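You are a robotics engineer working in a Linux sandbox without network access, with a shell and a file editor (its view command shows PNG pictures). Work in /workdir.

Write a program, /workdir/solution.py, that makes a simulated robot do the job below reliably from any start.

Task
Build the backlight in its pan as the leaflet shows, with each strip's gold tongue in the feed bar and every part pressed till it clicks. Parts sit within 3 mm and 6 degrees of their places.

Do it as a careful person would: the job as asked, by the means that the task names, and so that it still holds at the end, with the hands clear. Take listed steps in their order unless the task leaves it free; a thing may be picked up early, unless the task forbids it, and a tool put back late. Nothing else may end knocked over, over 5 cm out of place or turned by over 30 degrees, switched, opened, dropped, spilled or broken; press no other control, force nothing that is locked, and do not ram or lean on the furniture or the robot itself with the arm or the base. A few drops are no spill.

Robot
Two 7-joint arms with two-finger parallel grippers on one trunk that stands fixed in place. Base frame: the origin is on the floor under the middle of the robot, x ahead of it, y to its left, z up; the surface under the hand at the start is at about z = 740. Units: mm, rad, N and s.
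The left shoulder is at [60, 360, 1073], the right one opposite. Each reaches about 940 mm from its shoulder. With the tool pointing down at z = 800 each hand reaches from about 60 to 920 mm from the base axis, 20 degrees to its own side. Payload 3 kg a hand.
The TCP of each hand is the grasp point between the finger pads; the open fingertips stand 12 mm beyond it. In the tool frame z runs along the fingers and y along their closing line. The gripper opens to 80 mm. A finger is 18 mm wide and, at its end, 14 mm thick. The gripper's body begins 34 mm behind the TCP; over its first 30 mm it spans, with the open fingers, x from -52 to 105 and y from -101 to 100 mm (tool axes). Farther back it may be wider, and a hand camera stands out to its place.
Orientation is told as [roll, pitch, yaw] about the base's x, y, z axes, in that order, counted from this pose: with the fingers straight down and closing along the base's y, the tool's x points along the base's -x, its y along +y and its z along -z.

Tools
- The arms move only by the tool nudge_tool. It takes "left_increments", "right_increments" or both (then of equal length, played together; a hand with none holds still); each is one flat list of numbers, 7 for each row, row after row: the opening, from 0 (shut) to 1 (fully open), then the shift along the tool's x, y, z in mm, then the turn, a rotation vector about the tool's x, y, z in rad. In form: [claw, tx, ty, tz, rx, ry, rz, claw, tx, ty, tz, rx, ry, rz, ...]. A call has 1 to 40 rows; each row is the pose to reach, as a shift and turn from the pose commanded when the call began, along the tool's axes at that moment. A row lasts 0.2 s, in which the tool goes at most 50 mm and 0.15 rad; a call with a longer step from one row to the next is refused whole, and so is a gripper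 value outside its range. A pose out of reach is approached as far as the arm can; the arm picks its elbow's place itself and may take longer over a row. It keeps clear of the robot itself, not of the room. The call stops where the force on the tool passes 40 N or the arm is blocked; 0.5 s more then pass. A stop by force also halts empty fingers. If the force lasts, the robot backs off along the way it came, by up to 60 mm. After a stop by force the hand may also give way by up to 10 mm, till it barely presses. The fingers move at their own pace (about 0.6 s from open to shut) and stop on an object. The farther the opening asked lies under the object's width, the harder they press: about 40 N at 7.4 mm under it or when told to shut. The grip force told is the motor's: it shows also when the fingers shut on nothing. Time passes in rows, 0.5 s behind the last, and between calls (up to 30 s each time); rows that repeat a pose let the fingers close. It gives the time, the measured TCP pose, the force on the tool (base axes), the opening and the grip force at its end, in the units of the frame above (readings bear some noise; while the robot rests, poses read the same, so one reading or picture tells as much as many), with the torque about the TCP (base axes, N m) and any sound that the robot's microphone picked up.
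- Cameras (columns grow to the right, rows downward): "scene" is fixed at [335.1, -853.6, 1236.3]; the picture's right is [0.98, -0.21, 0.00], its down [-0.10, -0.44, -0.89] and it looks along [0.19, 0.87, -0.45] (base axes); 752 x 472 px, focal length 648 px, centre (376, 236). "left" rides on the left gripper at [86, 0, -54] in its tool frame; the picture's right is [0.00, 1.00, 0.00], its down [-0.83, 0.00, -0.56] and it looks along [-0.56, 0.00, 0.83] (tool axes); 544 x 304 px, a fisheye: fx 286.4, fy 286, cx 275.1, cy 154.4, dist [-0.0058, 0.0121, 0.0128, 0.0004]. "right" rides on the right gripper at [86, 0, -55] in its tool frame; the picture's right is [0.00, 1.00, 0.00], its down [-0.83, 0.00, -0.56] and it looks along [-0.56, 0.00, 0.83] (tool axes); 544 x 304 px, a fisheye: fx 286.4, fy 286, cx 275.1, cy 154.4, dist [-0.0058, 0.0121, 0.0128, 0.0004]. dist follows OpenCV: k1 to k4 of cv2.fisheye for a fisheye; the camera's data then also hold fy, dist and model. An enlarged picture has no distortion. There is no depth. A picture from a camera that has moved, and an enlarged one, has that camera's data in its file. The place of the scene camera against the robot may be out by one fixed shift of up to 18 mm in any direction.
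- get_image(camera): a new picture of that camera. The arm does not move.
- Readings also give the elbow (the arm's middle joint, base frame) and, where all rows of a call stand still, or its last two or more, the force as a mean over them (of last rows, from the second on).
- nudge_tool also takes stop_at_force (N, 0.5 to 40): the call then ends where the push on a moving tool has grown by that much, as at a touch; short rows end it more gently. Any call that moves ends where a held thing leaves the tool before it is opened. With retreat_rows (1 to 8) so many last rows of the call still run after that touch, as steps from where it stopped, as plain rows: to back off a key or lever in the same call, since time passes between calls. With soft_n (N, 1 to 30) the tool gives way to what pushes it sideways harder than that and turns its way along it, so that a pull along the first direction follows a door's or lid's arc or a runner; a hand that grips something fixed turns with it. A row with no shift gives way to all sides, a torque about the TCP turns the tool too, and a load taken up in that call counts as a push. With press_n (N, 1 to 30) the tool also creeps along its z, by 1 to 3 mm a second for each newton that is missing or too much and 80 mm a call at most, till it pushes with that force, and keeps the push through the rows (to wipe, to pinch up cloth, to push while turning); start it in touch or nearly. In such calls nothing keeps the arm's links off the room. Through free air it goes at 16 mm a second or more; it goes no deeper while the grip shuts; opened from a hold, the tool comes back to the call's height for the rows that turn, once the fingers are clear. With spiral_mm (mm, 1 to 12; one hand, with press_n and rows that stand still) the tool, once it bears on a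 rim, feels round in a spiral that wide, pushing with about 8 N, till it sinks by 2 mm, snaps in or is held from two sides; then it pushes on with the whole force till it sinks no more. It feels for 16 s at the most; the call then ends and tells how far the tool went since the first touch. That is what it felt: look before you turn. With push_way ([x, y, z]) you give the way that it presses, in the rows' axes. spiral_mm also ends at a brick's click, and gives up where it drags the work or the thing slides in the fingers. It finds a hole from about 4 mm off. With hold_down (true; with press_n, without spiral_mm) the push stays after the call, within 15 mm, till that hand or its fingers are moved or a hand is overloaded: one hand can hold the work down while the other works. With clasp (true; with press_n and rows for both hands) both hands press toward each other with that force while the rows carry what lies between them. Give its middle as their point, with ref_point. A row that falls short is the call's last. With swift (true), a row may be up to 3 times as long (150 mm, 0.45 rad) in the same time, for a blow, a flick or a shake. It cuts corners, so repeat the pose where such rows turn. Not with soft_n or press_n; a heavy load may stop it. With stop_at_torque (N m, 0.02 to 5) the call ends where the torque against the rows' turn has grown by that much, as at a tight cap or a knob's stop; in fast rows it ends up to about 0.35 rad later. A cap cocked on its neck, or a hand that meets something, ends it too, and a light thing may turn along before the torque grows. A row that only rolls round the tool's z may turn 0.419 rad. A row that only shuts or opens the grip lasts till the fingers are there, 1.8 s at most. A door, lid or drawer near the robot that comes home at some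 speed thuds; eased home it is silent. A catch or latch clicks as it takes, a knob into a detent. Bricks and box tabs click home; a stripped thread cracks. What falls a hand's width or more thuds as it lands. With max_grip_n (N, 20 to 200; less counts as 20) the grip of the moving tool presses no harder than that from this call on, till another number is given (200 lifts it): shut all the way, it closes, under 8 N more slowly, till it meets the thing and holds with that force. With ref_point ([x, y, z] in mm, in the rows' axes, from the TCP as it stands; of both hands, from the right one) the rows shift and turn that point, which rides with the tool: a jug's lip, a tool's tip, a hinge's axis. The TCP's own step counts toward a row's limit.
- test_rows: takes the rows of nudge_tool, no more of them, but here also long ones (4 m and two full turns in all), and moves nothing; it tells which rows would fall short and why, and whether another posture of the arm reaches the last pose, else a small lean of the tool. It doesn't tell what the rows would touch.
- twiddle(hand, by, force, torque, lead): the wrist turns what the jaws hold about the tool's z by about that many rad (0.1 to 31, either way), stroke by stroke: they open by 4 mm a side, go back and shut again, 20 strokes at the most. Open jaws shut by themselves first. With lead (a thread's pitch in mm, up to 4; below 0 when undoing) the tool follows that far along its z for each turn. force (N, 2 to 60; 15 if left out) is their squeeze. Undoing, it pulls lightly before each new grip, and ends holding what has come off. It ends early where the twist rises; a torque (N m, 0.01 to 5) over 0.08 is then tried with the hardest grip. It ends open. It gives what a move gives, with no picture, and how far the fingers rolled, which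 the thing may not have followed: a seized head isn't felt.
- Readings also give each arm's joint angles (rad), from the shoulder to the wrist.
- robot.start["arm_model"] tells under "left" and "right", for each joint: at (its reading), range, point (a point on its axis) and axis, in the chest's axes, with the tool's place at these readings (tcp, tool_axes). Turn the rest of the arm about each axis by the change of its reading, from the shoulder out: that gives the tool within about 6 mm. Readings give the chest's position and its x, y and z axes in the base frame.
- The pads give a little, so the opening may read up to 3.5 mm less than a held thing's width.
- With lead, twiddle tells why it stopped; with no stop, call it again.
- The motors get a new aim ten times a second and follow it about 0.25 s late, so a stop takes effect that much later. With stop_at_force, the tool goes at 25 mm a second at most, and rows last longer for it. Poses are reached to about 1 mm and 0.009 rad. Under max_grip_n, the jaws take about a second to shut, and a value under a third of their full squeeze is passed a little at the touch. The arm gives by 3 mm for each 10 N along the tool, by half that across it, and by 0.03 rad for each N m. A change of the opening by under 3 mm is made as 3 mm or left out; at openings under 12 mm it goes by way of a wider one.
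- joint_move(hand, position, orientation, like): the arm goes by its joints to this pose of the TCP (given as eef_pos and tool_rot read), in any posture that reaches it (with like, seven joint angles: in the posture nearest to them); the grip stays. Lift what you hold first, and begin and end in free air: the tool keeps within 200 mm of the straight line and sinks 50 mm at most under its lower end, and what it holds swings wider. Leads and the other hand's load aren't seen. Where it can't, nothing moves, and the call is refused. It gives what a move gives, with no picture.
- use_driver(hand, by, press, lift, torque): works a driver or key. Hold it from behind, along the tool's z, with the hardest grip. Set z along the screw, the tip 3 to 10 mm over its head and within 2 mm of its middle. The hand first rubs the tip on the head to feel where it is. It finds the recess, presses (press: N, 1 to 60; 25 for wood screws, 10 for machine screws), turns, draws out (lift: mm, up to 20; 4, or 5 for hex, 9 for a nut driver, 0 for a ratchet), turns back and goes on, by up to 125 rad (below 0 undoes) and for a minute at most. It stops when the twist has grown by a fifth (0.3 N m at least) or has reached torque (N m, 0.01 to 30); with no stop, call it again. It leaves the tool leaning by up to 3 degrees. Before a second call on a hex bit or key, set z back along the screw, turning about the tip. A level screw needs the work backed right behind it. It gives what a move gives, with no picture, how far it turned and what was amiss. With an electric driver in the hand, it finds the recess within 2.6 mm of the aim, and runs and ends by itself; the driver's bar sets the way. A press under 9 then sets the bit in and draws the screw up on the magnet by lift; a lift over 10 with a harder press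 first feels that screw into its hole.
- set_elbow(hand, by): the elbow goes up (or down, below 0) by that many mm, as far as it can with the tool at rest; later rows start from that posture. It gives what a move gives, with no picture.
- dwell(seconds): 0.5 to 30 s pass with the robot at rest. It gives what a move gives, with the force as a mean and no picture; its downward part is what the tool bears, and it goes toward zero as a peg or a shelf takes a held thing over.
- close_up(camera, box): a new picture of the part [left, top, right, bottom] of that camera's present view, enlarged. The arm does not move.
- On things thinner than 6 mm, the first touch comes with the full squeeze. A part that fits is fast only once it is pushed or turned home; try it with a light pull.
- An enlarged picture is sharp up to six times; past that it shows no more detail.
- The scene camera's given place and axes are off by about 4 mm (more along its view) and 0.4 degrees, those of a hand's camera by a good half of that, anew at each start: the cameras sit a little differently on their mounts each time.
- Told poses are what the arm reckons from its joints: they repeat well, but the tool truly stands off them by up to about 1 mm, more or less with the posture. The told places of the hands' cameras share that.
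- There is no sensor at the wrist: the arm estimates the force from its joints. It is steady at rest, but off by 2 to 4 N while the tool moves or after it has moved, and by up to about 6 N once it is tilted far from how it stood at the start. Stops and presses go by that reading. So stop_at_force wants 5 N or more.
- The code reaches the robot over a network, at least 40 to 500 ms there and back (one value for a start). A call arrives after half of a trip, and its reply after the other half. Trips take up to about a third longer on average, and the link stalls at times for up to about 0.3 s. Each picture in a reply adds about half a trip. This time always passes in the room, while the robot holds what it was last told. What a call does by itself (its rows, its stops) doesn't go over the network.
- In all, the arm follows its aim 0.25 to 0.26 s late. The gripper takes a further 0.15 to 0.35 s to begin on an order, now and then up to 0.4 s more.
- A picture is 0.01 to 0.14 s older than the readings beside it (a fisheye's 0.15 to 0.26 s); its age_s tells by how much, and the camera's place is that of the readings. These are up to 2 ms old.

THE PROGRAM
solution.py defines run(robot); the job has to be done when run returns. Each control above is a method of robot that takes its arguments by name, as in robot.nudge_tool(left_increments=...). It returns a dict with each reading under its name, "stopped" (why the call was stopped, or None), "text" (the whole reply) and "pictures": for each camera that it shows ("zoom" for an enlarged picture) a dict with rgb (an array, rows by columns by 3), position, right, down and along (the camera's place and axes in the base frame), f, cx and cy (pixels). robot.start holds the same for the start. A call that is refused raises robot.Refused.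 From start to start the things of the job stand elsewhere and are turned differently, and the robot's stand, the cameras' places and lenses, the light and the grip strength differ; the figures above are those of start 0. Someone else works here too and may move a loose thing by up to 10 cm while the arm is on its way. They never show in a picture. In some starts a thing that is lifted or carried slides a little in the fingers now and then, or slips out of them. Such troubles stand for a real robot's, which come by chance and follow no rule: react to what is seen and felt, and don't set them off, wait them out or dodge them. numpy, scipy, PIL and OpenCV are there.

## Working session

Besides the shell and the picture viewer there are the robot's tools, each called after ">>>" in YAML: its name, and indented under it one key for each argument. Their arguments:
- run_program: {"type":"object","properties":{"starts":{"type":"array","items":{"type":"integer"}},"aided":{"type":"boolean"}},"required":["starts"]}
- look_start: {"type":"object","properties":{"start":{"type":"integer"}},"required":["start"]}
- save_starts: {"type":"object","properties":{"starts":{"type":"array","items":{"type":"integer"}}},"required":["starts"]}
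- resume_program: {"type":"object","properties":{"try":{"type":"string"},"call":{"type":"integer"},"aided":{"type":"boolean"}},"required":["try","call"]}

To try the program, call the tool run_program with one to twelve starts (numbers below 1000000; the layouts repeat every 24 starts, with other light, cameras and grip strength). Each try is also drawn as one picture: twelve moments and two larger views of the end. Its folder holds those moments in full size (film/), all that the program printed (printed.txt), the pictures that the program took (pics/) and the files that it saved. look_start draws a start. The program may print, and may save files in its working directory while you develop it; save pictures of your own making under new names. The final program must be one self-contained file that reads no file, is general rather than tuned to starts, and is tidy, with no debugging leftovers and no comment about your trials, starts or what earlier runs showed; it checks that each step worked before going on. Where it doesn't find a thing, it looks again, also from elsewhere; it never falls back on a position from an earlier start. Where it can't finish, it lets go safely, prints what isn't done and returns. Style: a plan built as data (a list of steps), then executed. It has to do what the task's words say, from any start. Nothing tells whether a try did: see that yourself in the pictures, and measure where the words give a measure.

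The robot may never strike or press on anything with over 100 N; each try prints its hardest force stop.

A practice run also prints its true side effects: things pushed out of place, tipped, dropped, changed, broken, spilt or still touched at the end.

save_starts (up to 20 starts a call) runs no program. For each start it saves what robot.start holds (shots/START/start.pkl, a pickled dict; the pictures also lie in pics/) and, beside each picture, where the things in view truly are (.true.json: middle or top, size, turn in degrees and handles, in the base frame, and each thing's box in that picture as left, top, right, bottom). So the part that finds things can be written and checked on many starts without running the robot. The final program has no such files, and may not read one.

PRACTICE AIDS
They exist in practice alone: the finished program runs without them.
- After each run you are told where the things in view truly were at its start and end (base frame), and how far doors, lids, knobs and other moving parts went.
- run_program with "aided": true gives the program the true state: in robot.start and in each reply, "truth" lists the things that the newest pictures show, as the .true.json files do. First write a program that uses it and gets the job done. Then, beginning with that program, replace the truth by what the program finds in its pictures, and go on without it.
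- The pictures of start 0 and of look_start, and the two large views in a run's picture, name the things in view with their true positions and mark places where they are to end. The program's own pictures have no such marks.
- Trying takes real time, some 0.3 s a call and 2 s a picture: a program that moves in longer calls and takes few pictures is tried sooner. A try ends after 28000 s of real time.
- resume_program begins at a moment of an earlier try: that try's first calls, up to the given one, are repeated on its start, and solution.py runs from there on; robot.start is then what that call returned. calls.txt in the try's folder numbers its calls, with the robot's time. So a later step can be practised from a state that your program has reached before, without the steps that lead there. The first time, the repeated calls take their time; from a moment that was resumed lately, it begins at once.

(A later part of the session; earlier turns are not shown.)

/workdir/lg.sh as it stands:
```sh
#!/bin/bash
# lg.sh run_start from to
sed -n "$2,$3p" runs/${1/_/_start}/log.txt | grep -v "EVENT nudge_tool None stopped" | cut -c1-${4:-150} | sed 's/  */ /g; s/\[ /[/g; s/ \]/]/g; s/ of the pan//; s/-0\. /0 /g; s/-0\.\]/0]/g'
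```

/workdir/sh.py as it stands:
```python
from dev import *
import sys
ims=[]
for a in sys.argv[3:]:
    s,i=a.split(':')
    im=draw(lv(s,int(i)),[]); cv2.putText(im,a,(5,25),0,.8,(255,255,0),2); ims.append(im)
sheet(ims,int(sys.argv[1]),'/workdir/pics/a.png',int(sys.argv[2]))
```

>>> run_program:
  starts: [0,1,3,4,6,8,12,16,17,20]

```text
start 0: the program ran to its end; ended at 697 s after 245 calls; force stops 0; side effects: none; picture: runs/042_start0/film.png
truly, at the start (base frame, mm): green feed bar middle [469.0, 40.0, 769.0], turned 0.0 degrees; short light strip middle [639.0, 104.0, 768.0], turned 0.0 degrees; short light strip middle [639.0, 150.0, 768.0], turned -180.0 degrees; short light strip middle [639.0, 196.0, 768.0], turned 0.0 degrees; short light strip middle [639.0, -284.0, 768.0], turned -180.0 degrees; white support pin middle [450.0, -289.0, 760.0], turned -145.0 degrees; white support pin middle [503.0, 43.0, 763.0], turned 81.0 degrees; white support pin middle [443.0, -80.0, 763.0], turned 1.0 degrees; white support pin middle [512.0, -132.0, 763.0], turned 133.0 degrees; white support pin middle [472.0, -364.0, 763.0], turned -75.0 degrees; black end rail middle [637.0, -332.0, 758.0], turned -90.0 degrees; black end rail middle [637.0, -378.0, 758.0], turned -90.0 degrees; blue screen spray middle [472.0, -440.0, 795.0], turned -90.0 degrees; red screen brush middle [468.0, 322.0, 785.0], turned -90.0 degrees; green polish jar middle [472.0, 262.0, 769.0], turned -90.0 degrees; yellow swab tube middle [468.0, -498.0, 780.0], turned -90.0 degrees
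truly, at the end (base frame, mm): green feed bar middle [635.0, 37.0, 765.0], turned -90.0 degrees; short light strip middle [639.0, 104.0, 768.0], turned 0.0 degrees; short light strip middle [654.0, -92.0, 770.0], turned 108.0 degrees; short light strip middle [641.0, 197.0, 768.0], turned 0.0 degrees; short light strip middle [639.0, -284.0, 768.0], turned -180.0 degrees; white support pin middle [450.0, -289.0, 760.0], turned -145.0 degrees; white support pin middle [503.0, 43.0, 763.0], turned 81.0 degrees; white support pin middle [443.0, -80.0, 763.0], turned 1.0 degrees; white support pin middle [512.0, -132.0, 763.0], turned 133.0 degrees; white support pin middle [472.0, -364.0, 763.0], turned -75.0 degrees; black end rail middle [637.0, -332.0, 758.0], turned -90.0 degrees; black end rail middle [637.0, -378.0, 758.0], turned -90.0 degrees; blue screen spray middle [472.0, -440.0, 795.0], turned -90.0 degrees; yellow swab tube middle [468.0, -498.0, 780.0], turned -90.0 degrees; red screen brush middle [468.0, 322.0, 785.0], turned -90.0 degrees; grey replacement remote middle [537.0, 555.0, 749.0], turned 2.0 degrees
SETUP Trouble('the left arm was stopped in row 1 (left hand): the held thing left the tool; the commanded pose is now the measured one')
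light strip at (72, -2) of the pan: the fingers did not get hold of the light strip
light strip at (72, -2) of the pan: the light strip is no longer where it was seen
light strip at (72, -2) of the pan: the light strip is no longer where it was seen
undone 4
seated 1 real 1224 cpu 291

start 1: the program ran to its end; ended at 860 s after 374 calls; force stops 0; side effects: none; picture: runs/042_start1/film.png
truly, at the start (base frame, mm): green feed bar middle [419.0, -10.0, 769.0], turned 0.0 degrees; short light strip middle [589.0, 54.0, 768.0], turned 0.0 degrees; short light strip middle [589.0, 100.0, 768.0], turned -180.0 degrees; short light strip middle [589.0, 146.0, 768.0], turned 0.0 degrees; short light strip middle [589.0, -334.0, 768.0], turned -180.0 degrees; white support pin middle [440.0, -133.0, 763.0], turned 5.0 degrees; white support pin middle [447.0, -371.0, 763.0], turned -178.0 degrees; white support pin middle [454.0, -232.0, 763.0], turned -103.0 degrees; white support pin middle [385.0, -51.0, 763.0], turned 92.0 degrees; white support pin middle [453.0, -191.0, 763.0], turned -60.0 degrees; black end rail middle [587.0, -382.0, 758.0], turned -90.0 degrees; black end rail middle [587.0, -428.0, 758.0], turned -90.0 degrees; screen care caddy middle [602.0, 285.0, 755.0], turned -90.0 degrees; backlight leaflet middle [832.0, -140.0, 885.0], turned -90.0 degrees; blue screen spray middle [422.0, -490.0, 795.0], turned -90.0 degrees; green polish jar middle [422.0, 212.0, 769.0], turned -90.0 degrees
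truly, at the end (base frame, mm): green feed bar middle [586.0, -13.0, 765.0], turned -90.0 degrees; short light strip middle [562.0, -141.0, 768.0], turned -90.0 degrees; short light strip middle [658.0, -141.0, 768.0], turned -90.0 degrees; short light strip middle [577.0, -89.0, 782.0], turned 1.0 degrees; short light strip middle [610.0, -141.0, 768.0], turned -90.0 degrees; white support pin middle [427.0, -132.0, 759.0], turned 86.0 degrees; white support pin middle [447.0, -371.0, 763.0], turned -178.0 degrees; white support pin middle [449.0, -245.0, 758.0], turned -11.0 degrees; white support pin middle [385.0, -51.0, 763.0], turned 92.0 degrees; white support pin middle [437.0, -192.0, 759.0], turned -97.0 degrees; black end rail middle [587.0, -382.0, 758.0], turned -90.0 degrees; black end rail middle [587.0, -428.0, 758.0], turned -90.0 degrees; blue screen spray middle [422.0, -490.0, 795.0], turned -90.0 degrees; yellow swab tube middle [418.0, -548.0, 780.0], turned -90.0 degrees; grey replacement remote middle [487.0, 505.0, 749.0], turned 2.0 degrees; red screen brush middle [418.0, 272.0, 785.0], turned -90.0 degrees
feed bar at (0, 126) of the pan: the right arm was stopped in row 14 (right hand): the held thing left the tool; the commanded pose is now the measured one
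light strip at (-72, -2) of the pan: no light strip is to be seen
light strip at (-72, -2) of the pan: the left arm does not get to its goal
light strip at (-72, -2) of the pan: the left arm does not get to its goal
undone 1
seated 4 real 1289 cpu 252

start 3: the program ran to its end; ended at 800 s after 347 calls; force stops 0; side effects: none; picture: runs/042_start3/film.png
truly, at the start (base frame, mm): green feed bar middle [319.0, 140.0, 769.0], turned 0.0 degrees; short light strip middle [489.0, 204.0, 768.0], turned 0.0 degrees; short light strip middle [489.0, 250.0, 768.0], turned 180.0 degrees; short light strip middle [489.0, 296.0, 768.0], turned 0.0 degrees; short light strip middle [489.0, -184.0, 768.0], turned 180.0 degrees; white support pin middle [358.0, 142.0, 763.0], turned -28.0 degrees; white support pin middle [334.0, 8.0, 763.0], turned -63.0 degrees; white support pin middle [345.0, -33.0, 763.0], turned 90.0 degrees; white support pin middle [292.0, -53.0, 763.0], turned 176.0 degrees; white support pin middle [364.0, -95.0, 763.0], turned -89.0 degrees; black end rail middle [487.0, -232.0, 758.0], turned -90.0 degrees; black end rail middle [487.0, -278.0, 758.0], turned -90.0 degrees; backlight leaflet middle [732.0, 10.0, 885.0], turned -90.0 degrees; screen care caddy middle [502.0, 435.0, 755.0], turned -90.0 degrees; orange dust blower middle [632.0, -355.0, 792.0], turned -90.0 degrees; red screen brush middle [318.0, 422.0, 785.0], turned -90.0 degrees
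truly, at the end (base frame, mm): green feed bar middle [485.0, 136.0, 765.0], turned 90.0 degrees; short light strip middle [413.0, 8.0, 768.0], turned -90.0 degrees; short light strip middle [557.0, 8.0, 768.0], turned -90.0 degrees; short light strip middle [509.0, 8.0, 768.0], turned -90.0 degrees; short light strip middle [461.0, 8.0, 768.0], turned -90.0 degrees; white support pin middle [365.0, 155.0, 759.0], turned 28.0 degrees; white support pin middle [334.0, 8.0, 763.0], turned -63.0 degrees; white support pin middle [333.0, -39.0, 759.0], turned 117.0 degrees; white support pin middle [292.0, -53.0, 763.0], turned 176.0 degrees; white support pin middle [364.0, -95.0, 763.0], turned -89.0 degrees; black end rail middle [487.0, -232.0, 758.0], turned -90.0 degrees; black end rail middle [487.0, -278.0, 758.0], turned -90.0 degrees; red screen brush middle [318.0, 422.0, 785.0], turned -90.0 degrees; yellow swab tube middle [318.0, -398.0, 780.0], turned -90.0 degrees; blue screen spray middle [322.0, -340.0, 795.0], turned -90.0 degrees; green polish jar middle [322.0, 362.0, 769.0], turned -90.0 degrees
light strip at (24, -2) of the pan: the light strip is no longer where it was seen
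undone 0
seated 5 real 1034 cpu 117

start 4: the program crashed; ended at 164 s after 72 calls; force stops 0; side effects: bl strip1 is still touched; picture: runs/042_start4/film.png
truly, at the start (base frame, mm): green feed bar middle [469.0, 140.0, 769.0], turned 0.0 degrees; short light strip middle [639.0, 204.0, 768.0], turned 0.0 degrees; short light strip middle [639.0, 250.0, 768.0], turned -180.0 degrees; short light strip middle [639.0, 296.0, 768.0], turned 0.0 degrees; short light strip middle [639.0, -184.0, 768.0], turned -180.0 degrees; white support pin middle [512.0, 163.0, 763.0], turned 22.0 degrees; white support pin middle [511.0, -58.0, 763.0], turned 63.0 degrees; white support pin middle [519.0, -258.0, 763.0], turned -65.0 degrees; white support pin middle [515.0, -96.0, 763.0], turned 37.0 degrees; white support pin middle [472.0, -133.0, 763.0], turned 84.0 degrees; black end rail middle [637.0, -232.0, 758.0], turned -90.0 degrees; black end rail middle [637.0, -278.0, 758.0], turned -90.0 degrees; green polish jar middle [472.0, 362.0, 769.0], turned -90.0 degrees; red screen brush middle [468.0, 422.0, 785.0], turned -90.0 degrees; backlight pan middle [635.0, 10.0, 765.0], turned -90.0 degrees; blue screen spray middle [472.0, -340.0, 795.0], turned -90.0 degrees
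truly, at the end (base frame, mm): green feed bar middle [469.0, 140.0, 769.0], turned 0.0 degrees; short light strip middle [639.0, 204.0, 768.0], turned 0.0 degrees; short light strip middle [640.0, 242.0, 813.0], turned 2.0 degrees; short light strip middle [639.0, 296.0, 768.0], turned 0.0 degrees; short light strip middle [639.0, -184.0, 768.0], turned -180.0 degrees; white support pin middle [512.0, 163.0, 763.0], turned 22.0 degrees; white support pin middle [511.0, -58.0, 763.0], turned 63.0 degrees; white support pin middle [519.0, -258.0, 763.0], turned -65.0 degrees; white support pin middle [515.0, -96.0, 763.0], turned 37.0 degrees; white support pin middle [472.0, -133.0, 763.0], turned 84.0 degrees; black end rail middle [637.0, -232.0, 758.0], turned -90.0 degrees; black end rail middle [637.0, -278.0, 758.0], turned -90.0 degrees; green polish jar middle [472.0, 362.0, 769.0], turned -90.0 degrees; screen care caddy middle [652.0, 435.0, 755.0], turned -90.0 degrees; red screen brush middle [468.0, 422.0, 785.0], turned -90.0 degrees; backlight pan middle [635.0, 10.0, 765.0], turned -90.0 degrees
SETUP Trouble('the right arm does not get to its goal')
Traceback (most recent call last):
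  File "solution.py", line 1755, in _run
    try: stand_on_edge(job, kind, spot, rng.random() < .5)
         ~~~~~~~~~~~~~^^^^^^^^^^^^^^^^^^^^^^^^^^^^^^^^^^^^
  File "solution.py", line 1734, in stand_on_edge
    job.bring(); h = taker.lower(c.put, -4)
                     ~~~~~~~~~~~^^^^^^^^^^^
  File "solution.py", line 933, in lower
    self.settle(raised(goal, height))
    ~~~~~~~~~~~^^^^^^^^^^^^^^^^^^^^^^
  File "solution.py", line 921, in settle
    raise Trouble(f"the {self.side} arm does not get to its goal")
<run_path>.Trouble: the right arm does not get to its goal

During handling of the above exception, another exception occurred:

Traceback (most recent call last):
  File "solution.py", line 1707, in run
    t = time.time(); _run(Counting(robot)); _print('seated', len(B[0].seated), 'real', round(time.time() - t), 'cpu', round(time.process_time()))
                     ~~~~^^^^^^^^^^^^^^^^^
  File "solution.py", line 1756, in _run
    except Exception as e: print('SETUP', repr(e)); job.put_back()
                                                    ~~~~~~~~~~~~^^
  File "solution.py", line 1441, in put_back
    self.lay_down()
    ~~~~~~~~~~~~~^^
  File "solution.py", line 1422, in lay_down
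    self.carry.arm.lower(self.carry.put, -0.5)
    ~~~~~~~~~~~~~~~~~~~~^^^^^^^^^^^^^^^^^^^^^^
  File "solution.py", line 933, in lower
    self.settle(raised(goal, height))
    ~~~~~~~~~~~^^^^^^^^^^^^^^^^^^^^^^
  File "solution.py", line 921, in settle
    raise Trouble(f"the {self.side} arm does not get to its goal")
<run_path>.Trouble: the right arm does not get to its goal

start 6: the program ran to its end; ended at 544 s after 195 calls; force stops 0; side effects: none; picture: runs/042_start6/film.png
truly, at the start (base frame, mm): green feed bar middle [419.0, 90.0, 769.0], turned 0.0 degrees; short light strip middle [589.0, 154.0, 768.0], turned 0.0 degrees; short light strip middle [589.0, 200.0, 768.0], turned 180.0 degrees; short light strip middle [589.0, 246.0, 768.0], turned 0.0 degrees; short light strip middle [589.0, -234.0, 768.0], turned 180.0 degrees; white support pin middle [466.0, -97.0, 763.0], turned 85.0 degrees; white support pin middle [387.0, 132.0, 763.0], turned -124.0 degrees; white support pin middle [386.0, -286.0, 763.0], turned 124.0 degrees; white support pin middle [406.0, -243.0, 763.0], turned 156.0 degrees; white support pin middle [391.0, 2.0, 763.0], turned -180.0 degrees; black end rail middle [587.0, -282.0, 758.0], turned -90.0 degrees; black end rail middle [500.0, -323.0, 758.0], turned -89.0 degrees; backlight leaflet middle [832.0, -40.0, 885.0], turned -90.0 degrees; red screen brush middle [418.0, 372.0, 785.0], turned -90.0 degrees; green polish jar middle [422.0, 312.0, 769.0], turned -90.0 degrees; green job board middle [657.0, -40.0, 752.0], turned -90.0 degrees
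truly, at the end (base frame, mm): green feed bar middle [457.0, 73.0, 768.0], turned 25.0 degrees; short light strip middle [588.0, 168.0, 768.0], turned 12.0 degrees; short light strip middle [595.0, 93.0, 776.0], turned 28.0 degrees; short light strip middle [589.0, 246.0, 768.0], turned 0.0 degrees; short light strip middle [589.0, -234.0, 768.0], turned -180.0 degrees; white support pin middle [466.0, -97.0, 763.0], turned 85.0 degrees; white support pin middle [387.0, 132.0, 763.0], turned -124.0 degrees; white support pin middle [386.0, -286.0, 763.0], turned 124.0 degrees; white support pin middle [406.0, -243.0, 763.0], turned 156.0 degrees; white support pin middle [391.0, 2.0, 763.0], turned -180.0 degrees; black end rail middle [587.0, -282.0, 758.0], turned -90.0 degrees; black end rail middle [500.0, -323.0, 758.0], turned -89.0 degrees; yellow swab tube middle [418.0, -448.0, 780.0], turned -90.0 degrees; blue screen spray middle [422.0, -390.0, 795.0], turned -90.0 degrees; red screen brush middle [418.0, 372.0, 785.0], turned -90.0 degrees; green polish jar middle [422.0, 312.0, 769.0], turned -90.0 degrees
feed bar at (0, 126) of the pan: the feed bar is no longer where it was seen
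feed bar at (0, 126) of the pan: the feed bar is no longer where it was seen
feed bar at (0, 126) of the pan: the feed bar is no longer where it was seen
undone 5
seated 0 real 1197 cpu 321

start 8: the program ran to its end; ended at 1416 s after 519 calls; force stops 1, the hardest at 40 N; side effects: none; picture: runs/042_start8/film.png
truly, at the start (base frame, mm): green feed bar middle [319.0, 90.0, 769.0], turned 0.0 degrees; short light strip middle [489.0, 154.0, 768.0], turned 0.0 degrees; short light strip middle [489.0, 200.0, 768.0], turned 180.0 degrees; short light strip middle [489.0, 246.0, 768.0], turned 0.0 degrees; short light strip middle [489.0, -234.0, 768.0], turned 180.0 degrees; white support pin middle [341.0, -54.0, 763.0], turned -9.0 degrees; white support pin middle [326.0, -196.0, 763.0], turned 31.0 degrees; white support pin middle [363.0, -129.0, 763.0], turned -18.0 degrees; white support pin middle [285.0, -178.0, 763.0], turned 58.0 degrees; white support pin middle [362.0, -158.0, 763.0], turned -87.0 degrees; black end rail middle [487.0, -282.0, 758.0], turned -90.0 degrees; black end rail middle [487.0, -328.0, 758.0], turned -90.0 degrees; orange dust blower middle [632.0, -405.0, 792.0], turned -90.0 degrees; backlight leaflet middle [732.0, -40.0, 885.0], turned -90.0 degrees; screen care caddy middle [502.0, 385.0, 755.0], turned -90.0 degrees; green job board middle [557.0, -40.0, 752.0], turned -90.0 degrees
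truly, at the end (base frame, mm): green feed bar middle [486.0, 86.0, 765.0], turned 90.0 degrees; short light strip middle [510.0, -42.0, 768.0], turned -90.0 degrees; short light strip middle [356.0, -37.0, 759.0], turned -92.0 degrees; short light strip middle [558.0, -42.0, 768.0], turned -90.0 degrees; short light strip middle [462.0, -42.0, 768.0], turned -90.0 degrees; white support pin middle [341.0, -54.0, 763.0], turned -9.0 degrees; white support pin middle [326.0, -196.0, 763.0], turned 31.0 degrees; white support pin middle [367.0, -143.0, 759.0], turned -42.0 degrees; white support pin middle [285.0, -178.0, 763.0], turned 58.0 degrees; white support pin middle [376.0, -160.0, 759.0], turned -96.0 degrees; black end rail middle [487.0, -282.0, 758.0], turned -90.0 degrees; black end rail middle [487.0, -328.0, 758.0], turned -90.0 degrees; yellow swab tube middle [318.0, -448.0, 780.0], turned -90.0 degrees; blue screen spray middle [322.0, -390.0, 795.0], turned -90.0 degrees; red screen brush middle [318.0, 372.0, 785.0], turned -90.0 degrees; purple screen cloth middle [463.0, -450.0, 759.0], its own corners [[395.0, -359.0, 759.0], [468.0, -442.0, 741.0], [516.0, -496.0, 741.0], [491.0, -347.0, 740.0]], 24% lying open
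feed bar at (0, 126) of the pan: the left arm was stopped in row 1 (left hand): the force on the tool passed its limit at 40 N (the readings are from after the stop); the commanded pose is now the measured one
light strip at (-72, -2) of the pan: no light strip is to be seen
light strip at (-72, -2) of the pan: no light strip is to be seen
light strip at (-72, -2) of the pan: no light strip is to be seen
undone 1
seated 4 real 2139 cpu 722

start 12: the program ran to its end; ended at 647 s after 276 calls; force stops 0; side effects: none; picture: runs/042_start12/film.png
truly, at the start (base frame, mm): green feed bar middle [369.0, 140.0, 769.0], turned 0.0 degrees; short light strip middle [539.0, 204.0, 768.0], turned 0.0 degrees; short light strip middle [539.0, 250.0, 768.0], turned 180.0 degrees; short light strip middle [539.0, 296.0, 768.0], turned 0.0 degrees; short light strip middle [539.0, -184.0, 768.0], turned 180.0 degrees; white support pin middle [406.0, -104.0, 763.0], turned 84.0 degrees; white support pin middle [382.0, -168.0, 763.0], turned -114.0 degrees; white support pin middle [342.0, -10.0, 763.0], turned 113.0 degrees; white support pin middle [406.0, 30.0, 763.0], turned 9.0 degrees; white support pin middle [377.0, 2.0, 763.0], turned 17.0 degrees; black end rail middle [537.0, -232.0, 758.0], turned -90.0 degrees; black end rail middle [537.0, -278.0, 758.0], turned -90.0 degrees; blue screen spray middle [372.0, -340.0, 795.0], turned -90.0 degrees; backlight pan middle [535.0, 10.0, 765.0], turned -90.0 degrees; green polish jar middle [372.0, 362.0, 769.0], turned -90.0 degrees; purple screen cloth middle [513.0, -400.0, 759.0], its own corners [[445.0, -309.0, 759.0], [518.0, -392.0, 741.0], [566.0, -446.0, 741.0], [541.0, -297.0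, 740.0]], 24% lying open
truly, at the end (base frame, mm): green feed bar middle [534.0, 137.0, 765.0], turned 90.0 degrees; short light strip middle [558.0, 9.0, 768.0], turned -90.0 degrees; short light strip middle [606.0, 9.0, 768.0], turned -90.0 degrees; short light strip middle [510.0, 9.0, 768.0], turned -90.0 degrees; short light strip middle [462.0, 9.0, 768.0], turned -90.0 degrees; white support pin middle [406.0, -104.0, 763.0], turned 84.0 degrees; white support pin middle [382.0, -168.0, 763.0], turned -114.0 degrees; white support pin middle [342.0, -10.0, 763.0], turned 113.0 degrees; white support pin middle [406.0, 30.0, 763.0], turned 9.0 degrees; white support pin middle [377.0, 2.0, 763.0], turned 17.0 degrees; black end rail middle [537.0, -232.0, 758.0], turned -90.0 degrees; black end rail middle [537.0, -278.0, 758.0], turned -90.0 degrees; red screen brush middle [368.0, 422.0, 785.0], turned -90.0 degrees; yellow swab tube middle [368.0, -398.0, 780.0], turned -90.0 degrees; blue screen spray middle [372.0, -340.0, 795.0], turned -90.0 degrees; green polish jar middle [372.0, 362.0, 769.0], turned -90.0 degrees
undone 0
seated 5 real 811 cpu 73

start 16: the program ran to its end; ended at 923 s after 410 calls; force stops 0; side effects: none; picture: runs/042_start16/film.png
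truly, at the start (base frame, mm): green feed bar middle [419.0, 90.0, 769.0], turned 0.0 degrees; short light strip middle [589.0, 154.0, 768.0], turned 0.0 degrees; short light strip middle [589.0, 200.0, 768.0], turned 180.0 degrees; short light strip middle [589.0, 246.0, 768.0], turned 0.0 degrees; short light strip middle [589.0, -234.0, 768.0], turned 180.0 degrees; white support pin middle [387.0, -314.0, 763.0], turned -148.0 degrees; white support pin middle [462.0, -292.0, 763.0], turned 171.0 degrees; white support pin middle [453.0, -336.0, 763.0], turned 168.0 degrees; white support pin middle [442.0, -49.0, 763.0], turned 6.0 degrees; white support pin middle [412.0, -33.0, 763.0], turned 161.0 degrees; black end rail middle [587.0, -282.0, 758.0], turned -90.0 degrees; black end rail middle [587.0, -328.0, 758.0], turned -90.0 degrees; green polish jar middle [422.0, 312.0, 769.0], turned -90.0 degrees; red screen brush middle [418.0, 372.0, 785.0], turned -90.0 degrees; blue screen spray middle [422.0, -390.0, 795.0], turned -90.0 degrees; yellow swab tube middle [418.0, -448.0, 780.0], turned -90.0 degrees
truly, at the end (base frame, mm): green feed bar middle [584.0, 87.0, 765.0], turned 90.0 degrees; short light strip middle [608.0, -41.0, 768.0], turned -90.0 degrees; short light strip middle [512.0, -41.0, 768.0], turned -90.0 degrees; short light strip middle [656.0, -41.0, 768.0], turned -90.0 degrees; short light strip middle [560.0, -41.0, 768.0], turned -90.0 degrees; white support pin middle [387.0, -314.0, 763.0], turned -148.0 degrees; white support pin middle [462.0, -292.0, 763.0], turned 171.0 degrees; white support pin middle [453.0, -336.0, 763.0], turned 168.0 degrees; white support pin middle [442.0, -49.0, 763.0], turned 6.0 degrees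; white support pin middle [412.0, -33.0, 763.0], turned 161.0 degrees; black end rail middle [586.0, -287.0, 758.0], turned -93.0 degrees; black end rail middle [587.0, -328.0, 758.0], turned -90.0 degrees; yellow swab tube middle [418.0, -448.0, 780.0], turned -90.0 degrees; blue screen spray middle [422.0, -390.0, 795.0], turned -90.0 degrees; red screen brush middle [418.0, 372.0, 785.0], turned -90.0 degrees; green polish jar middle [422.0, 312.0, 769.0], turned -90.0 degrees
light strip at (24, -2) of the pan: the left arm was stopped in row 17 (left hand): the held thing left the tool; the commanded pose is now the measured one
light strip at (-72, -2) of the pan: the light strip is no longer where it was seen
undone 0
seated 5 real 1283 cpu 179

start 17: the program ran to its end; ended at 868 s after 376 calls; force stops 0; side effects: none; picture: runs/042_start17/film.png
truly, at the start (base frame, mm): green feed bar middle [419.0, 40.0, 769.0], turned 0.0 degrees; short light strip middle [589.0, 104.0, 768.0], turned 0.0 degrees; short light strip middle [589.0, 150.0, 768.0], turned 180.0 degrees; short light strip middle [589.0, 196.0, 768.0], turned 0.0 degrees; short light strip middle [589.0, -284.0, 768.0], turned 180.0 degrees; white support pin middle [388.0, 59.0, 763.0], turned -114.0 degrees; white support pin middle [419.0, -80.0, 763.0], turned -137.0 degrees; white support pin middle [461.0, -54.0, 763.0], turned -88.0 degrees; white support pin middle [384.0, -87.0, 763.0], turned 110.0 degrees; white support pin middle [427.0, -347.0, 763.0], turned 137.0 degrees; black end rail middle [587.0, -332.0, 758.0], turned -90.0 degrees; black end rail middle [587.0, -378.0, 758.0], turned -90.0 degrees; green polish jar middle [422.0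, 262.0, 769.0], turned -90.0 degrees; blue screen spray middle [422.0, -440.0, 795.0], turned -90.0 degrees; red screen brush middle [418.0, 322.0, 785.0], turned -90.0 degrees; yellow swab tube middle [418.0, -498.0, 780.0], turned -90.0 degrees
truly, at the end (base frame, mm): green feed bar middle [585.0, 36.0, 765.0], turned -90.0 degrees; short light strip middle [561.0, -92.0, 768.0], turned -90.0 degrees; short light strip middle [657.0, -92.0, 768.0], turned -90.0 degrees; short light strip middle [513.0, -92.0, 768.0], turned -90.0 degrees; short light strip middle [609.0, -92.0, 768.0], turned -90.0 degrees; white support pin middle [388.0, 59.0, 763.0], turned -114.0 degrees; white support pin middle [419.0, -80.0, 763.0], turned -137.0 degrees; white support pin middle [461.0, -54.0, 763.0], turned -88.0 degrees; white support pin middle [384.0, -87.0, 763.0], turned 110.0 degrees; white support pin middle [427.0, -347.0, 763.0], turned 137.0 degrees; black end rail middle [587.0, -332.0, 758.0], turned -90.0 degrees; black end rail middle [587.0, -378.0, 758.0], turned -90.0 degrees; blue screen spray middle [422.0, -440.0, 795.0], turned -90.0 degrees; yellow swab tube middle [418.0, -498.0, 780.0], turned -90.0 degrees; red screen brush middle [418.0, 322.0, 785.0], turned -90.0 degrees; grey replacement remote middle [487.0, 555.0, 749.0], turned 2.0 degrees
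light strip at (-72, -2) of the pan: the left arm does not get to its goal
light strip at (-72, -2) of the pan: the left arm does not get to its goal
undone 0
seated 5 real 1245 cpu 165

start 20: the program ran to its end; ended at 645 s after 237 calls; force stops 0; side effects: none; picture: runs/042_start20/film.png
truly, at the start (base frame, mm): green feed bar middle [419.0, 90.0, 769.0], turned 0.0 degrees; short light strip middle [589.0, 154.0, 768.0], turned 0.0 degrees; short light strip middle [589.0, 200.0, 768.0], turned -180.0 degrees; short light strip middle [589.0, 246.0, 768.0], turned 0.0 degrees; short light strip middle [589.0, -234.0, 768.0], turned -180.0 degrees; white support pin middle [425.0, 214.0, 763.0], turned -114.0 degrees; white support pin middle [467.0, -282.0, 763.0], turned -90.0 degrees; white support pin middle [390.0, -233.0, 763.0], turned -101.0 degrees; white support pin middle [396.0, -283.0, 763.0], turned 175.0 degrees; white support pin middle [387.0, -337.0, 763.0], turned -165.0 degrees; black end rail middle [587.0, -282.0, 758.0], turned -90.0 degrees; black end rail middle [587.0, -328.0, 758.0], turned -90.0 degrees; blue screen spray middle [422.0, -390.0, 795.0], turned -90.0 degrees; yellow swab tube middle [418.0, -448.0, 780.0], turned -90.0 degrees; purple screen cloth middle [563.0, -450.0, 759.0], its own corners [[495.0, -359.0, 759.0], [568.0, -441.0, 741.0], [616.0, -495.0, 741.0], [592.0, -347.0, 740.0]], 24% lying open; backlight leaflet middle [832.0, -40.0, 885.0], turned -90.0 degrees
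truly, at the end (base frame, mm): green feed bar middle [585.0, 87.0, 765.0], turned -90.0 degrees; short light strip middle [589.0, 154.0, 768.0], turned 0.0 degrees; short light strip middle [585.0, -34.0, 771.0], turned -112.0 degrees; short light strip middle [580.0, -263.0, 756.0], turned -180.0 degrees; short light strip middle [589.0, -234.0, 768.0], turned -180.0 degrees; white support pin middle [425.0, 214.0, 763.0], turned -114.0 degrees; white support pin middle [467.0, -282.0, 763.0], turned -90.0 degrees; white support pin middle [390.0, -233.0, 763.0], turned -101.0 degrees; white support pin middle [396.0, -283.0, 763.0], turned 175.0 degrees; white support pin middle [387.0, -337.0, 763.0], turned -165.0 degrees; black end rail middle [587.0, -282.0, 758.0], turned -90.0 degrees; black end rail middle [587.0, -328.0, 758.0], turned -90.0 degrees; yellow swab tube middle [418.0, -448.0, 780.0], turned -90.0 degrees; blue screen spray middle [422.0, -390.0, 795.0], turned -90.0 degrees; red screen brush middle [418.0, 372.0, 785.0], turned -90.0 degrees; green polish jar middle [422.0, 312.0, 769.0], turned -90.0 degrees
light strip at (72, -2) of the pan: the light strip is no longer where it was seen
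light strip at (72, -2) of the pan: the fingers did not get hold of the light strip
light strip at (72, -2) of the pan: the light strip was not handed over
undone 4
seated 1 real 1167 cpu 257
```

```bash
cd /workdir; for s in 0 1 3 6 8 12 16 17 20; do echo == $s; ./lg.sh 042_$s 1 999 170 | grep -E "EDGE|PRINT|SETUP DONE|survey" | sed 's/ pin(.*//; s/rail([^)]*)//g; s/light strip at ([^)]*)://' | tail -n +2 | cut -c1-135 | uniq -f2; done
```

```text
== 0
[v22 c101] EDGE light strip [9.04 -8.79 19.4] [-1.28 0 -1.57] -0.1
[v23 c120] PRINT SETUP Trouble('the left arm was stopped in row 1 (left hand): the held thing left the tool; the commanded pose is now 
[v23 c120] SETUP DONE
[v33 c142] survey   trip(4,194,13) trip(4,-194,12) trip(5,287,13) trip(14,-7,20)
[v34 c152] PRINT  the fingers did not get hold of the light strip
[v44 c175] survey   trip(4,194,13) trip(4,-194,12) trip(5,286,12)
[v54 c196] survey   trip(4,194,12) trip(4,-194,13) trip(6,287,12) trip(16,-3,21)
[v55 c199] PRINT  the light strip is no longer where it was seen
[v65 c220] survey   trip(4,194,12) trip(4,-194,13) trip(6,287,12)
[v75 c241] survey   trip(6,287,12) trip(4,194,12) trip(3,-194,13) trip(16,-3,19)
[v76 c244] PRINT  the light strip is no longer where it was seen
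[v76 c245] PRINT undone 4
== 1
[v20 c51] PRINT feed bar at (0, 126): the right arm was stopped in row 14 (right hand): the held thing left the tool; the commanded pos
[v30 c72] survey   trip(4,194,12) trip(4,240,12) trip(4,287,11) trip(4,-194,12) bar(-46,126,26)
[v33 c121] EDGE light strip [-9.72 -69.65 34.79] [-0.35 0.01 -1.57] 0.51
[v34 c145] EDGE light strip [-122.11 9.64 24.79] [-1.61 0. 1.57] 16.71
[v34 c147] SETUP DONE
[v44 c169] survey   trip(3,194,12) trip(3,-195,13) trip(-18,-76,28)
[v54 c190] survey   trip(3,193,12) trip(3,-195,13) trip(-18,-76,29)
[v64 c211] survey   trip(4,194,12) trip(3,-195,13) trip(-18,-76,29)
[v71 c313] PRINT  no light strip is to be seen
[v81 c335] survey   trip(-140,2,13)
[v82 c364] PRINT  the left arm does not get to its goal
[v82 c374] PRINT undone 1
== 3
[v22 c93] EDGE light strip [-1.88 -36.59 34.4] [3.01 0. -1.57] 0.32
[v23 c122] EDGE light strip [-128.86 56.34 20.82] [-1.56 0 1.57] 12.92
[v23 c124] SETUP DONE
[v33 c145] survey   trip(4,194,12) trip(4,-194,12) trip(-28,-74,25) trip(-137,59,23)
[v37 c213] PRINT  the light strip is no longer where it was seen
[v47 c234] survey   trip(3,194,12) trip(3,-194,13) trip(-101,2,27)
[v54 c347] PRINT undone 0
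== 6
[v20 c68] EDGE light strip [-26.21 174.66 30.63] [3.14 0 -1.57] 22.63
[v21 c97] EDGE feed bar [-121.7 116.74 8.89] [-1.57 0. 1.57] -0.17
[v21 c99] SETUP DONE
[v31 c121] survey   trip(4,-194,12) trip(6,287,13) trip(4,208,12) trip(11,133,28) bar(-123,114,18)
[v32 c124] PRINT feed bar at (0, 126): the feed bar is no longer where it was seen
[v42 c145] survey   trip(4,-193,13) trip(6,286,13) trip(5,208,12) trip(11,133,28)
[v52 c166] survey   trip(4,-194,12) trip(6,286,13) trip(4,208,13) trip(11,133,29) bar(-123,114,17)
[v53 c170] PRINT feed bar at (0, 126): the feed bar is no longer where it was seen
[v63 c191] survey   trip(4,-193,13) trip(6,286,13) trip(4,208,13) trip(11,133,28) bar(-67,-299,2)
[v64 c194] PRINT feed bar at (0, 126): the feed bar is no longer where it was seen
[v64 c195] PRINT undone 5
== 8
[v20 c76] EDGE light strip [-122.99 2.9 8.29] [1.53 0 -1.57] 0.38
[v21 c110] EDGE feed bar [5.15 1.52 21.66] [-1.29 0 1.57] 1.38
[v21 c112] SETUP DONE
[v31 c133] survey   trip(4,-194,12) trip(4,194,12) trip(4,286,12)
[v41 c154] survey   trip(4,194,12) trip(4,-194,11) trip(4,286,12)
[v51 c175] survey   trip(4,-194,12) trip(4,286,12) trip(4,194,12) bar(3,3,21)
[v52 c202] PRINT feed bar at (0, 126): the left arm was stopped in row 1 (left hand): the force on the tool passed its limit at 40 N (t
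[v62 c225] survey   trip(4,194,12) trip(4,286,12) trip(4,-194,12) bar(-1,38,12)
[v72 c246] survey   trip(4,-194,12) trip(4,194,12) trip(4,286,12) bar(-1,38,12)
[v92 c391] PRINT  no light strip is to be seen
[v102 c413] survey  
[v122 c455] PRINT  no light strip is to be seen
[v132 c476] survey  
[v152 c518] PRINT  no light strip is to be seen
[v152 c519] PRINT undone 1
== 12
[v22 c96] EDGE light strip [-7.81 -72.15 33.14] [-3.03 0. -1.57] -0.98
[v23 c131] EDGE light strip [8.52 -187.72 27.63] [-0.1 0. 1.58] 7.52
[v23 c133] SETUP DONE
[v33 c155] survey   trip(4,194,12) trip(4,-195,12) trip(-7,-78,31) trip(10,-182,16)
[v42 c276] PRINT undone 0
== 16
[v20 c69] EDGE light strip [-21.13 -193.84 28.15] [3.06 0. -1.57] 8.07
[v21 c100] EDGE feed bar [13.36 14.43 21.74] [-1.24 0 1.57] 1.47
[v21 c102] SETUP DONE
[v31 c123] survey   trip(4,194,12) trip(5,286,13) trip(4,-194,13) trip(-26,-217,18) bar(13,14,21)
[v37 c219] PRINT  the left arm was stopped in row 17 (left hand): the held thing left the tool; the commanded pose is now the measured 
[v47 c241] survey   trip(4,-194,13) trip(24,-13,18) trip(-29,-219,10)
[v53 c336] PRINT  the light strip is no longer where it was seen
[v63 c357] survey   trip(-2,36,31)
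[v66 c410] PRINT undone 0
== 17
[v22 c94] EDGE light strip [10.11 70.79 32.85] [0.35 0. -1.57] -1.16
[v23 c119] EDGE light strip [-15.68 166.83 31.44] [3.14 0 1.57] 23.44
[v23 c121] SETUP DONE
[v33 c143] survey   trip(4,194,12) trip(4,-196,13) trip(6,77,31)
[v43 c164] survey   trip(4,194,12) trip(4,-195,12) trip(6,77,30) trip(-18,169,9)
[v52 c321] PRINT  the left arm does not get to its goal
[v62 c351] survey   trip(0,43,25)
[v64 c376] PRINT undone 0
== 20
[v22 c99] EDGE light strip [2.13 6.97 24.86] [1.22 0. -1.57] 5.28
[v23 c130] EDGE light strip [-2.18 -192.72 27.9] [-0.03 0 1.57] 7.98
[v23 c132] SETUP DONE
[v33 c155] survey   trip(4,194,12) trip(3,-196,13) trip(-6,-225,0) trip(-7,9,18)
[v34 c159] PRINT  the light strip is no longer where it was seen
[v44 c181] survey   trip(3,194,12) trip(4,-195,12) trip(-5,-225,0) trip(-7,10,19)
[v45 c189] PRINT  the fingers did not get hold of the light strip
[v55 c211] survey   trip(3,194,12) trip(5,-195,12) trip(-4,-225,0) trip(-3,8,27)
[v56 c226] PRINT  the light strip was not handed over
[v56 c237] PRINT undone 4
```

```bash
cd /workdir && cp final_040.py solution.py; L(){ echo == $1; ./lg.sh 042_$1 1 999 190 | awk -v a=$2 -v b=$3 '{c=substr($2,2)+0} c>=a&&c<=b' | grep -v parked | cut -c1-150; }; L 1 336 374; L 17 290 321; L 8 176 202; L 0 143 152; L 0 197 199; L 6 122 124; L 20 156 159; L 20 182 189; L 20 212 226; L 3 190 213; L 16 310 336; python sh.py 3 520 042_0:34 042_0:55 042_6:32 042_20:34 042_20:45 042_3:37
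```

```text
== 1
[v82 c338] pre [-0.03 0.02 -0.4 -0.12 -1.74 2.36] 0.95
[v82 c348] at [0.59 -0.69 0.48 -3.14 6.06 7.01]
[v82 c349] joints right [-0.23 0.48 0.57 2.62 -0.12 0.03 -1.16]
[v82 c349] gripped 14.5 [0 -0.6 0. 0. 1. 0.]
[v82 c355] taken 14.9 14.5 [1.55 0.24 -1.62 -0.81 2.76 1.2] [-0.99 0.72 1.55 2.44 2.1 0.52 -1.53] [2.19 -1.33 -1.63 2.32 0.89 0.3 -0.77] [1.4 1.4 3.2]
[v82 c359] untangled [-0.19 -0.79 -0.21 2.81 -0.17 1.12 -0.26] [0. -0.3 0. -3. 3. 1.]
[v82 c364] PRINT light strip at (-72, -2): the left arm does not get to its goal
[v82 c369] PRINT light strip at (-72, -2): the left arm does not get to its goal
[v82 c374] untangled [-0.02 -0.83 -0.37 2.81 -0.3 1.15 -0.15] [0.1 0.1 -0.1 2. 2. 2.]
[v82 c374] PRINT undone 1
== 17
[v51 c293] press 24 0.97 [-0.26 -0.01] 1 [-0.5 -0.6 2.3]
[v51 c294] light strip at (-72, -2)
[v51 c294] option 35.23 left [95. 3.8] [-113.12 173.67 13.94 0. 0] [-86.26 88.8 268.04 0 0.]
[v52 c298] pre [0.54 0.07 -0.63 -0.25 -0.67 -0.85] 0.78
[v52 c301] at [0.16 -0.39 -0.52 6.75 -1.02 1.47]
[v52 c302] joints left [1.36 0.63 -0.66 2.3 0.88 0.49 -0.02]
[v52 c302] gripped 7.2 [0.1 -0.29 0.1 -2. 8.99 -1.05]
[v52 c307] taken 14.8 7.2 [-0.01 -0.74 -0.28 2.21 -1.38 1.08] [1.56 -0.31 -0.81 2.59 1. 0.4 -0.16] [0.12 -0.02 0.46 2.34 1.19 0.7 -0.32] [2. 1.2 0.]
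[v52 c313] taken 14.8 14.8 [-0.68 -0.01 -0.79 -1.39 5.99 -3.01] [0.01 0.18 0.37 2.4 1.86 1.32 -1.03] [2.22 -1.13 -1.68 2.27 1.13 0.46 -0.9] [3.7 -0.5 
[v52 c321] PRINT light strip at (-72, -2): the left arm does not get to its goal
== 8
[v52 c178] pre [0.12 0.8 -0.15 2.77 -0.59 0.94] 0.85
[v52 c185] at [-0.04 -0.08 -0.44 -5.77 -4.01 -0.69]
[v52 c186] joints right [0.56 0.52 0.1 2.24 -0.13 0.39 -1.07]
[v52 c186] gripped 8.9 [-0.1 -0.05 0. 0 0 0]
[v52 c191] taken 16.7 8.9 [1.74 0.33 -0.49 -2.2 0.69 -2.91] [0.36 0.04 0.2 2.26 1.12 0.72 -0.28] [1.96 -0.56 -1.27 2.59 0.39 0.26 0.25] [0.1 0.8 0.2]
[v52 c202] PRINT feed bar at (0, 126): the left arm was stopped in row 1 (left hand): the force on the tool passed its limit at 40 N (the readings are
== 0
[v34 c145] pre [-0.11 0.28 -0.21 0.33 -2.75 -0.14] 0.77
[v34 c150] at [0.63 0.08 0.83 -4.61 -2.25 0.28]
[v34 c151] joints right [0.65 0.76 -0.29 1.78 0.76 0.73 -2.04]
[v34 c151] gripped 0.8 [-0.82 0.14 0.45 0.44 9.01 -1.88]
[v34 c152] PRINT light strip at (72, -2): the fingers did not get hold of the light strip
== 0
[v55 c199] pre [-0.33 -0.33 0.52 0.41 -6.82 -5.71] 0.36
[v55 c199] PRINT light strip at (72, -2): the light strip is no longer where it was seen
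== 6
[v32 c124] pre [0.19 0.12 0.24 -0.1 11.19 1.88] 0.35
[v32 c124] PRINT feed bar at (0, 126): the feed bar is no longer where it was seen
== 20
[v34 c159] pre [0.8 0.34 -0.03 1.4 -3.43 2.22] 0.46
[v34 c159] PRINT light strip at (72, -2): the light strip is no longer where it was seen
== 20
[v45 c184] pre [-1.52 1.05 0.77 0.33 0.13 -5.72] 0.58
[v45 c187] at [0.27 -0.47 0.1 -3.47 -0.2 -3.71]
[v45 c188] joints right [0.16 0.69 0.37 2.08 -0.17 0.16 -0.55]
[v45 c188] gripped 0.9 [0.91 0.15 1.6 4.46 -2.01 7.61]
[v45 c189] PRINT light strip at (72, -2): the fingers did not get hold of the light strip
== 20
[v55 c212] option 44.43 right [-2.36 -3.29] [-3.48 5.51 31.37 1.19 -0.28] [-84.72 38.9 267.68 0 0.]
[v56 c215] pre [-6.42 -0.85 2.79 0.22 0.35 -3.34] 0.64
[v56 c218] at [0.35 -0.17 0.37 2.88 -5.13 0.64]
[v56 c219] joints right [0.4 0.62 0.16 2.1 0.38 0.23 -1.04]
[v56 c219] gripped 6.6 [1.24 0.27 3.39 1. -2. 0.01]
[v56 c225] taken 11.7 6.6 [-2.51 -2.61 -1.77 5.06 0.81 5.92] [0.02 0.51 0.39 2.44 2.32 1.92 -1.29] [0.35 0.27 -0.02 2.23 1.84 1.38 -0.96] [0. -2.5 2.5
[v56 c226] PRINT light strip at (72, -2): the light strip was not handed over
== 3
[v35 c190] joints left [0.39 0.49 0.21 2.27 -0.25 0.4 0.81]
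[v35 c190] gripped 14.8 [-0.1 -0.34 -0.1 0. 0 0.]
[v35 c192] joints left [0.14 0.68 0.48 1.96 -0.52 0.63 -0.61]
[v36 c193] hold [0.15 0.02 -0.22 -0.01 3.33 2.78] 0.97
[v36 c193] pan [0.23 0.25 0.25 0. 0. 3.83] 0.87
[v36 c203] down 2.54 [0.3 0.29 2.54 -3.92 1.68 -3.25] False
[v36 c208] press 24 0.06 [-0.14 -0.19] 1 [-0.4 0.1 2.3]
[v36 c209] light strip at (24, -2)
[v36 c210] option 56.33 right [2.36 -4.42] [-136.9 57.31 27.91 1.59 -0.18] [14.84 -10.47 268.02 0. 0.]
[v37 c213] pre [-1.03 1.06 0.28 -0.74 -0.29 6.74] 0.17
[v37 c213] PRINT light strip at (24, -2): the light strip is no longer where it was seen
== 16
[v52 c312] at [0.18 0.18 0.31 -5.85 -0.67 3.97]
[v52 c313] joints right [0.73 0.46 -0.44 2.75 -0.21 -0.3 0.64]
[v52 c313] gripped 7.3 [-0.36 0.35 -0.1 2. 1. 0.01]
[v52 c318] taken 12.9 7.3 [0.61 -1.73 -0.14 -6.37 0.63 -5.41] [-1.18 0.41 1.74 2.78 -0.55 -0.34 1.15] [1.07 0.1 -0.67 2.52 1.95 1.42 -1.05] [-2. 0.4 0
[v52 c322] untangled [-0.14 -0.8 -0.25 2.81 -0.2 1.13 -0.23] [-0.1 -0.3 0.3 2. 2. -2.]
[v52 c333] option 6.0 left [0. 5.2] [0. 38. 31.2 0 0] [-72. -2. 16.7 -1.57 0]
[v53 c336] pre [1.77 1.66 -0.21 -0.02 -7.1 -15.32] 0.33
[v53 c336] PRINT light strip at (-72, -2): the light strip is no longer where it was seen
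```

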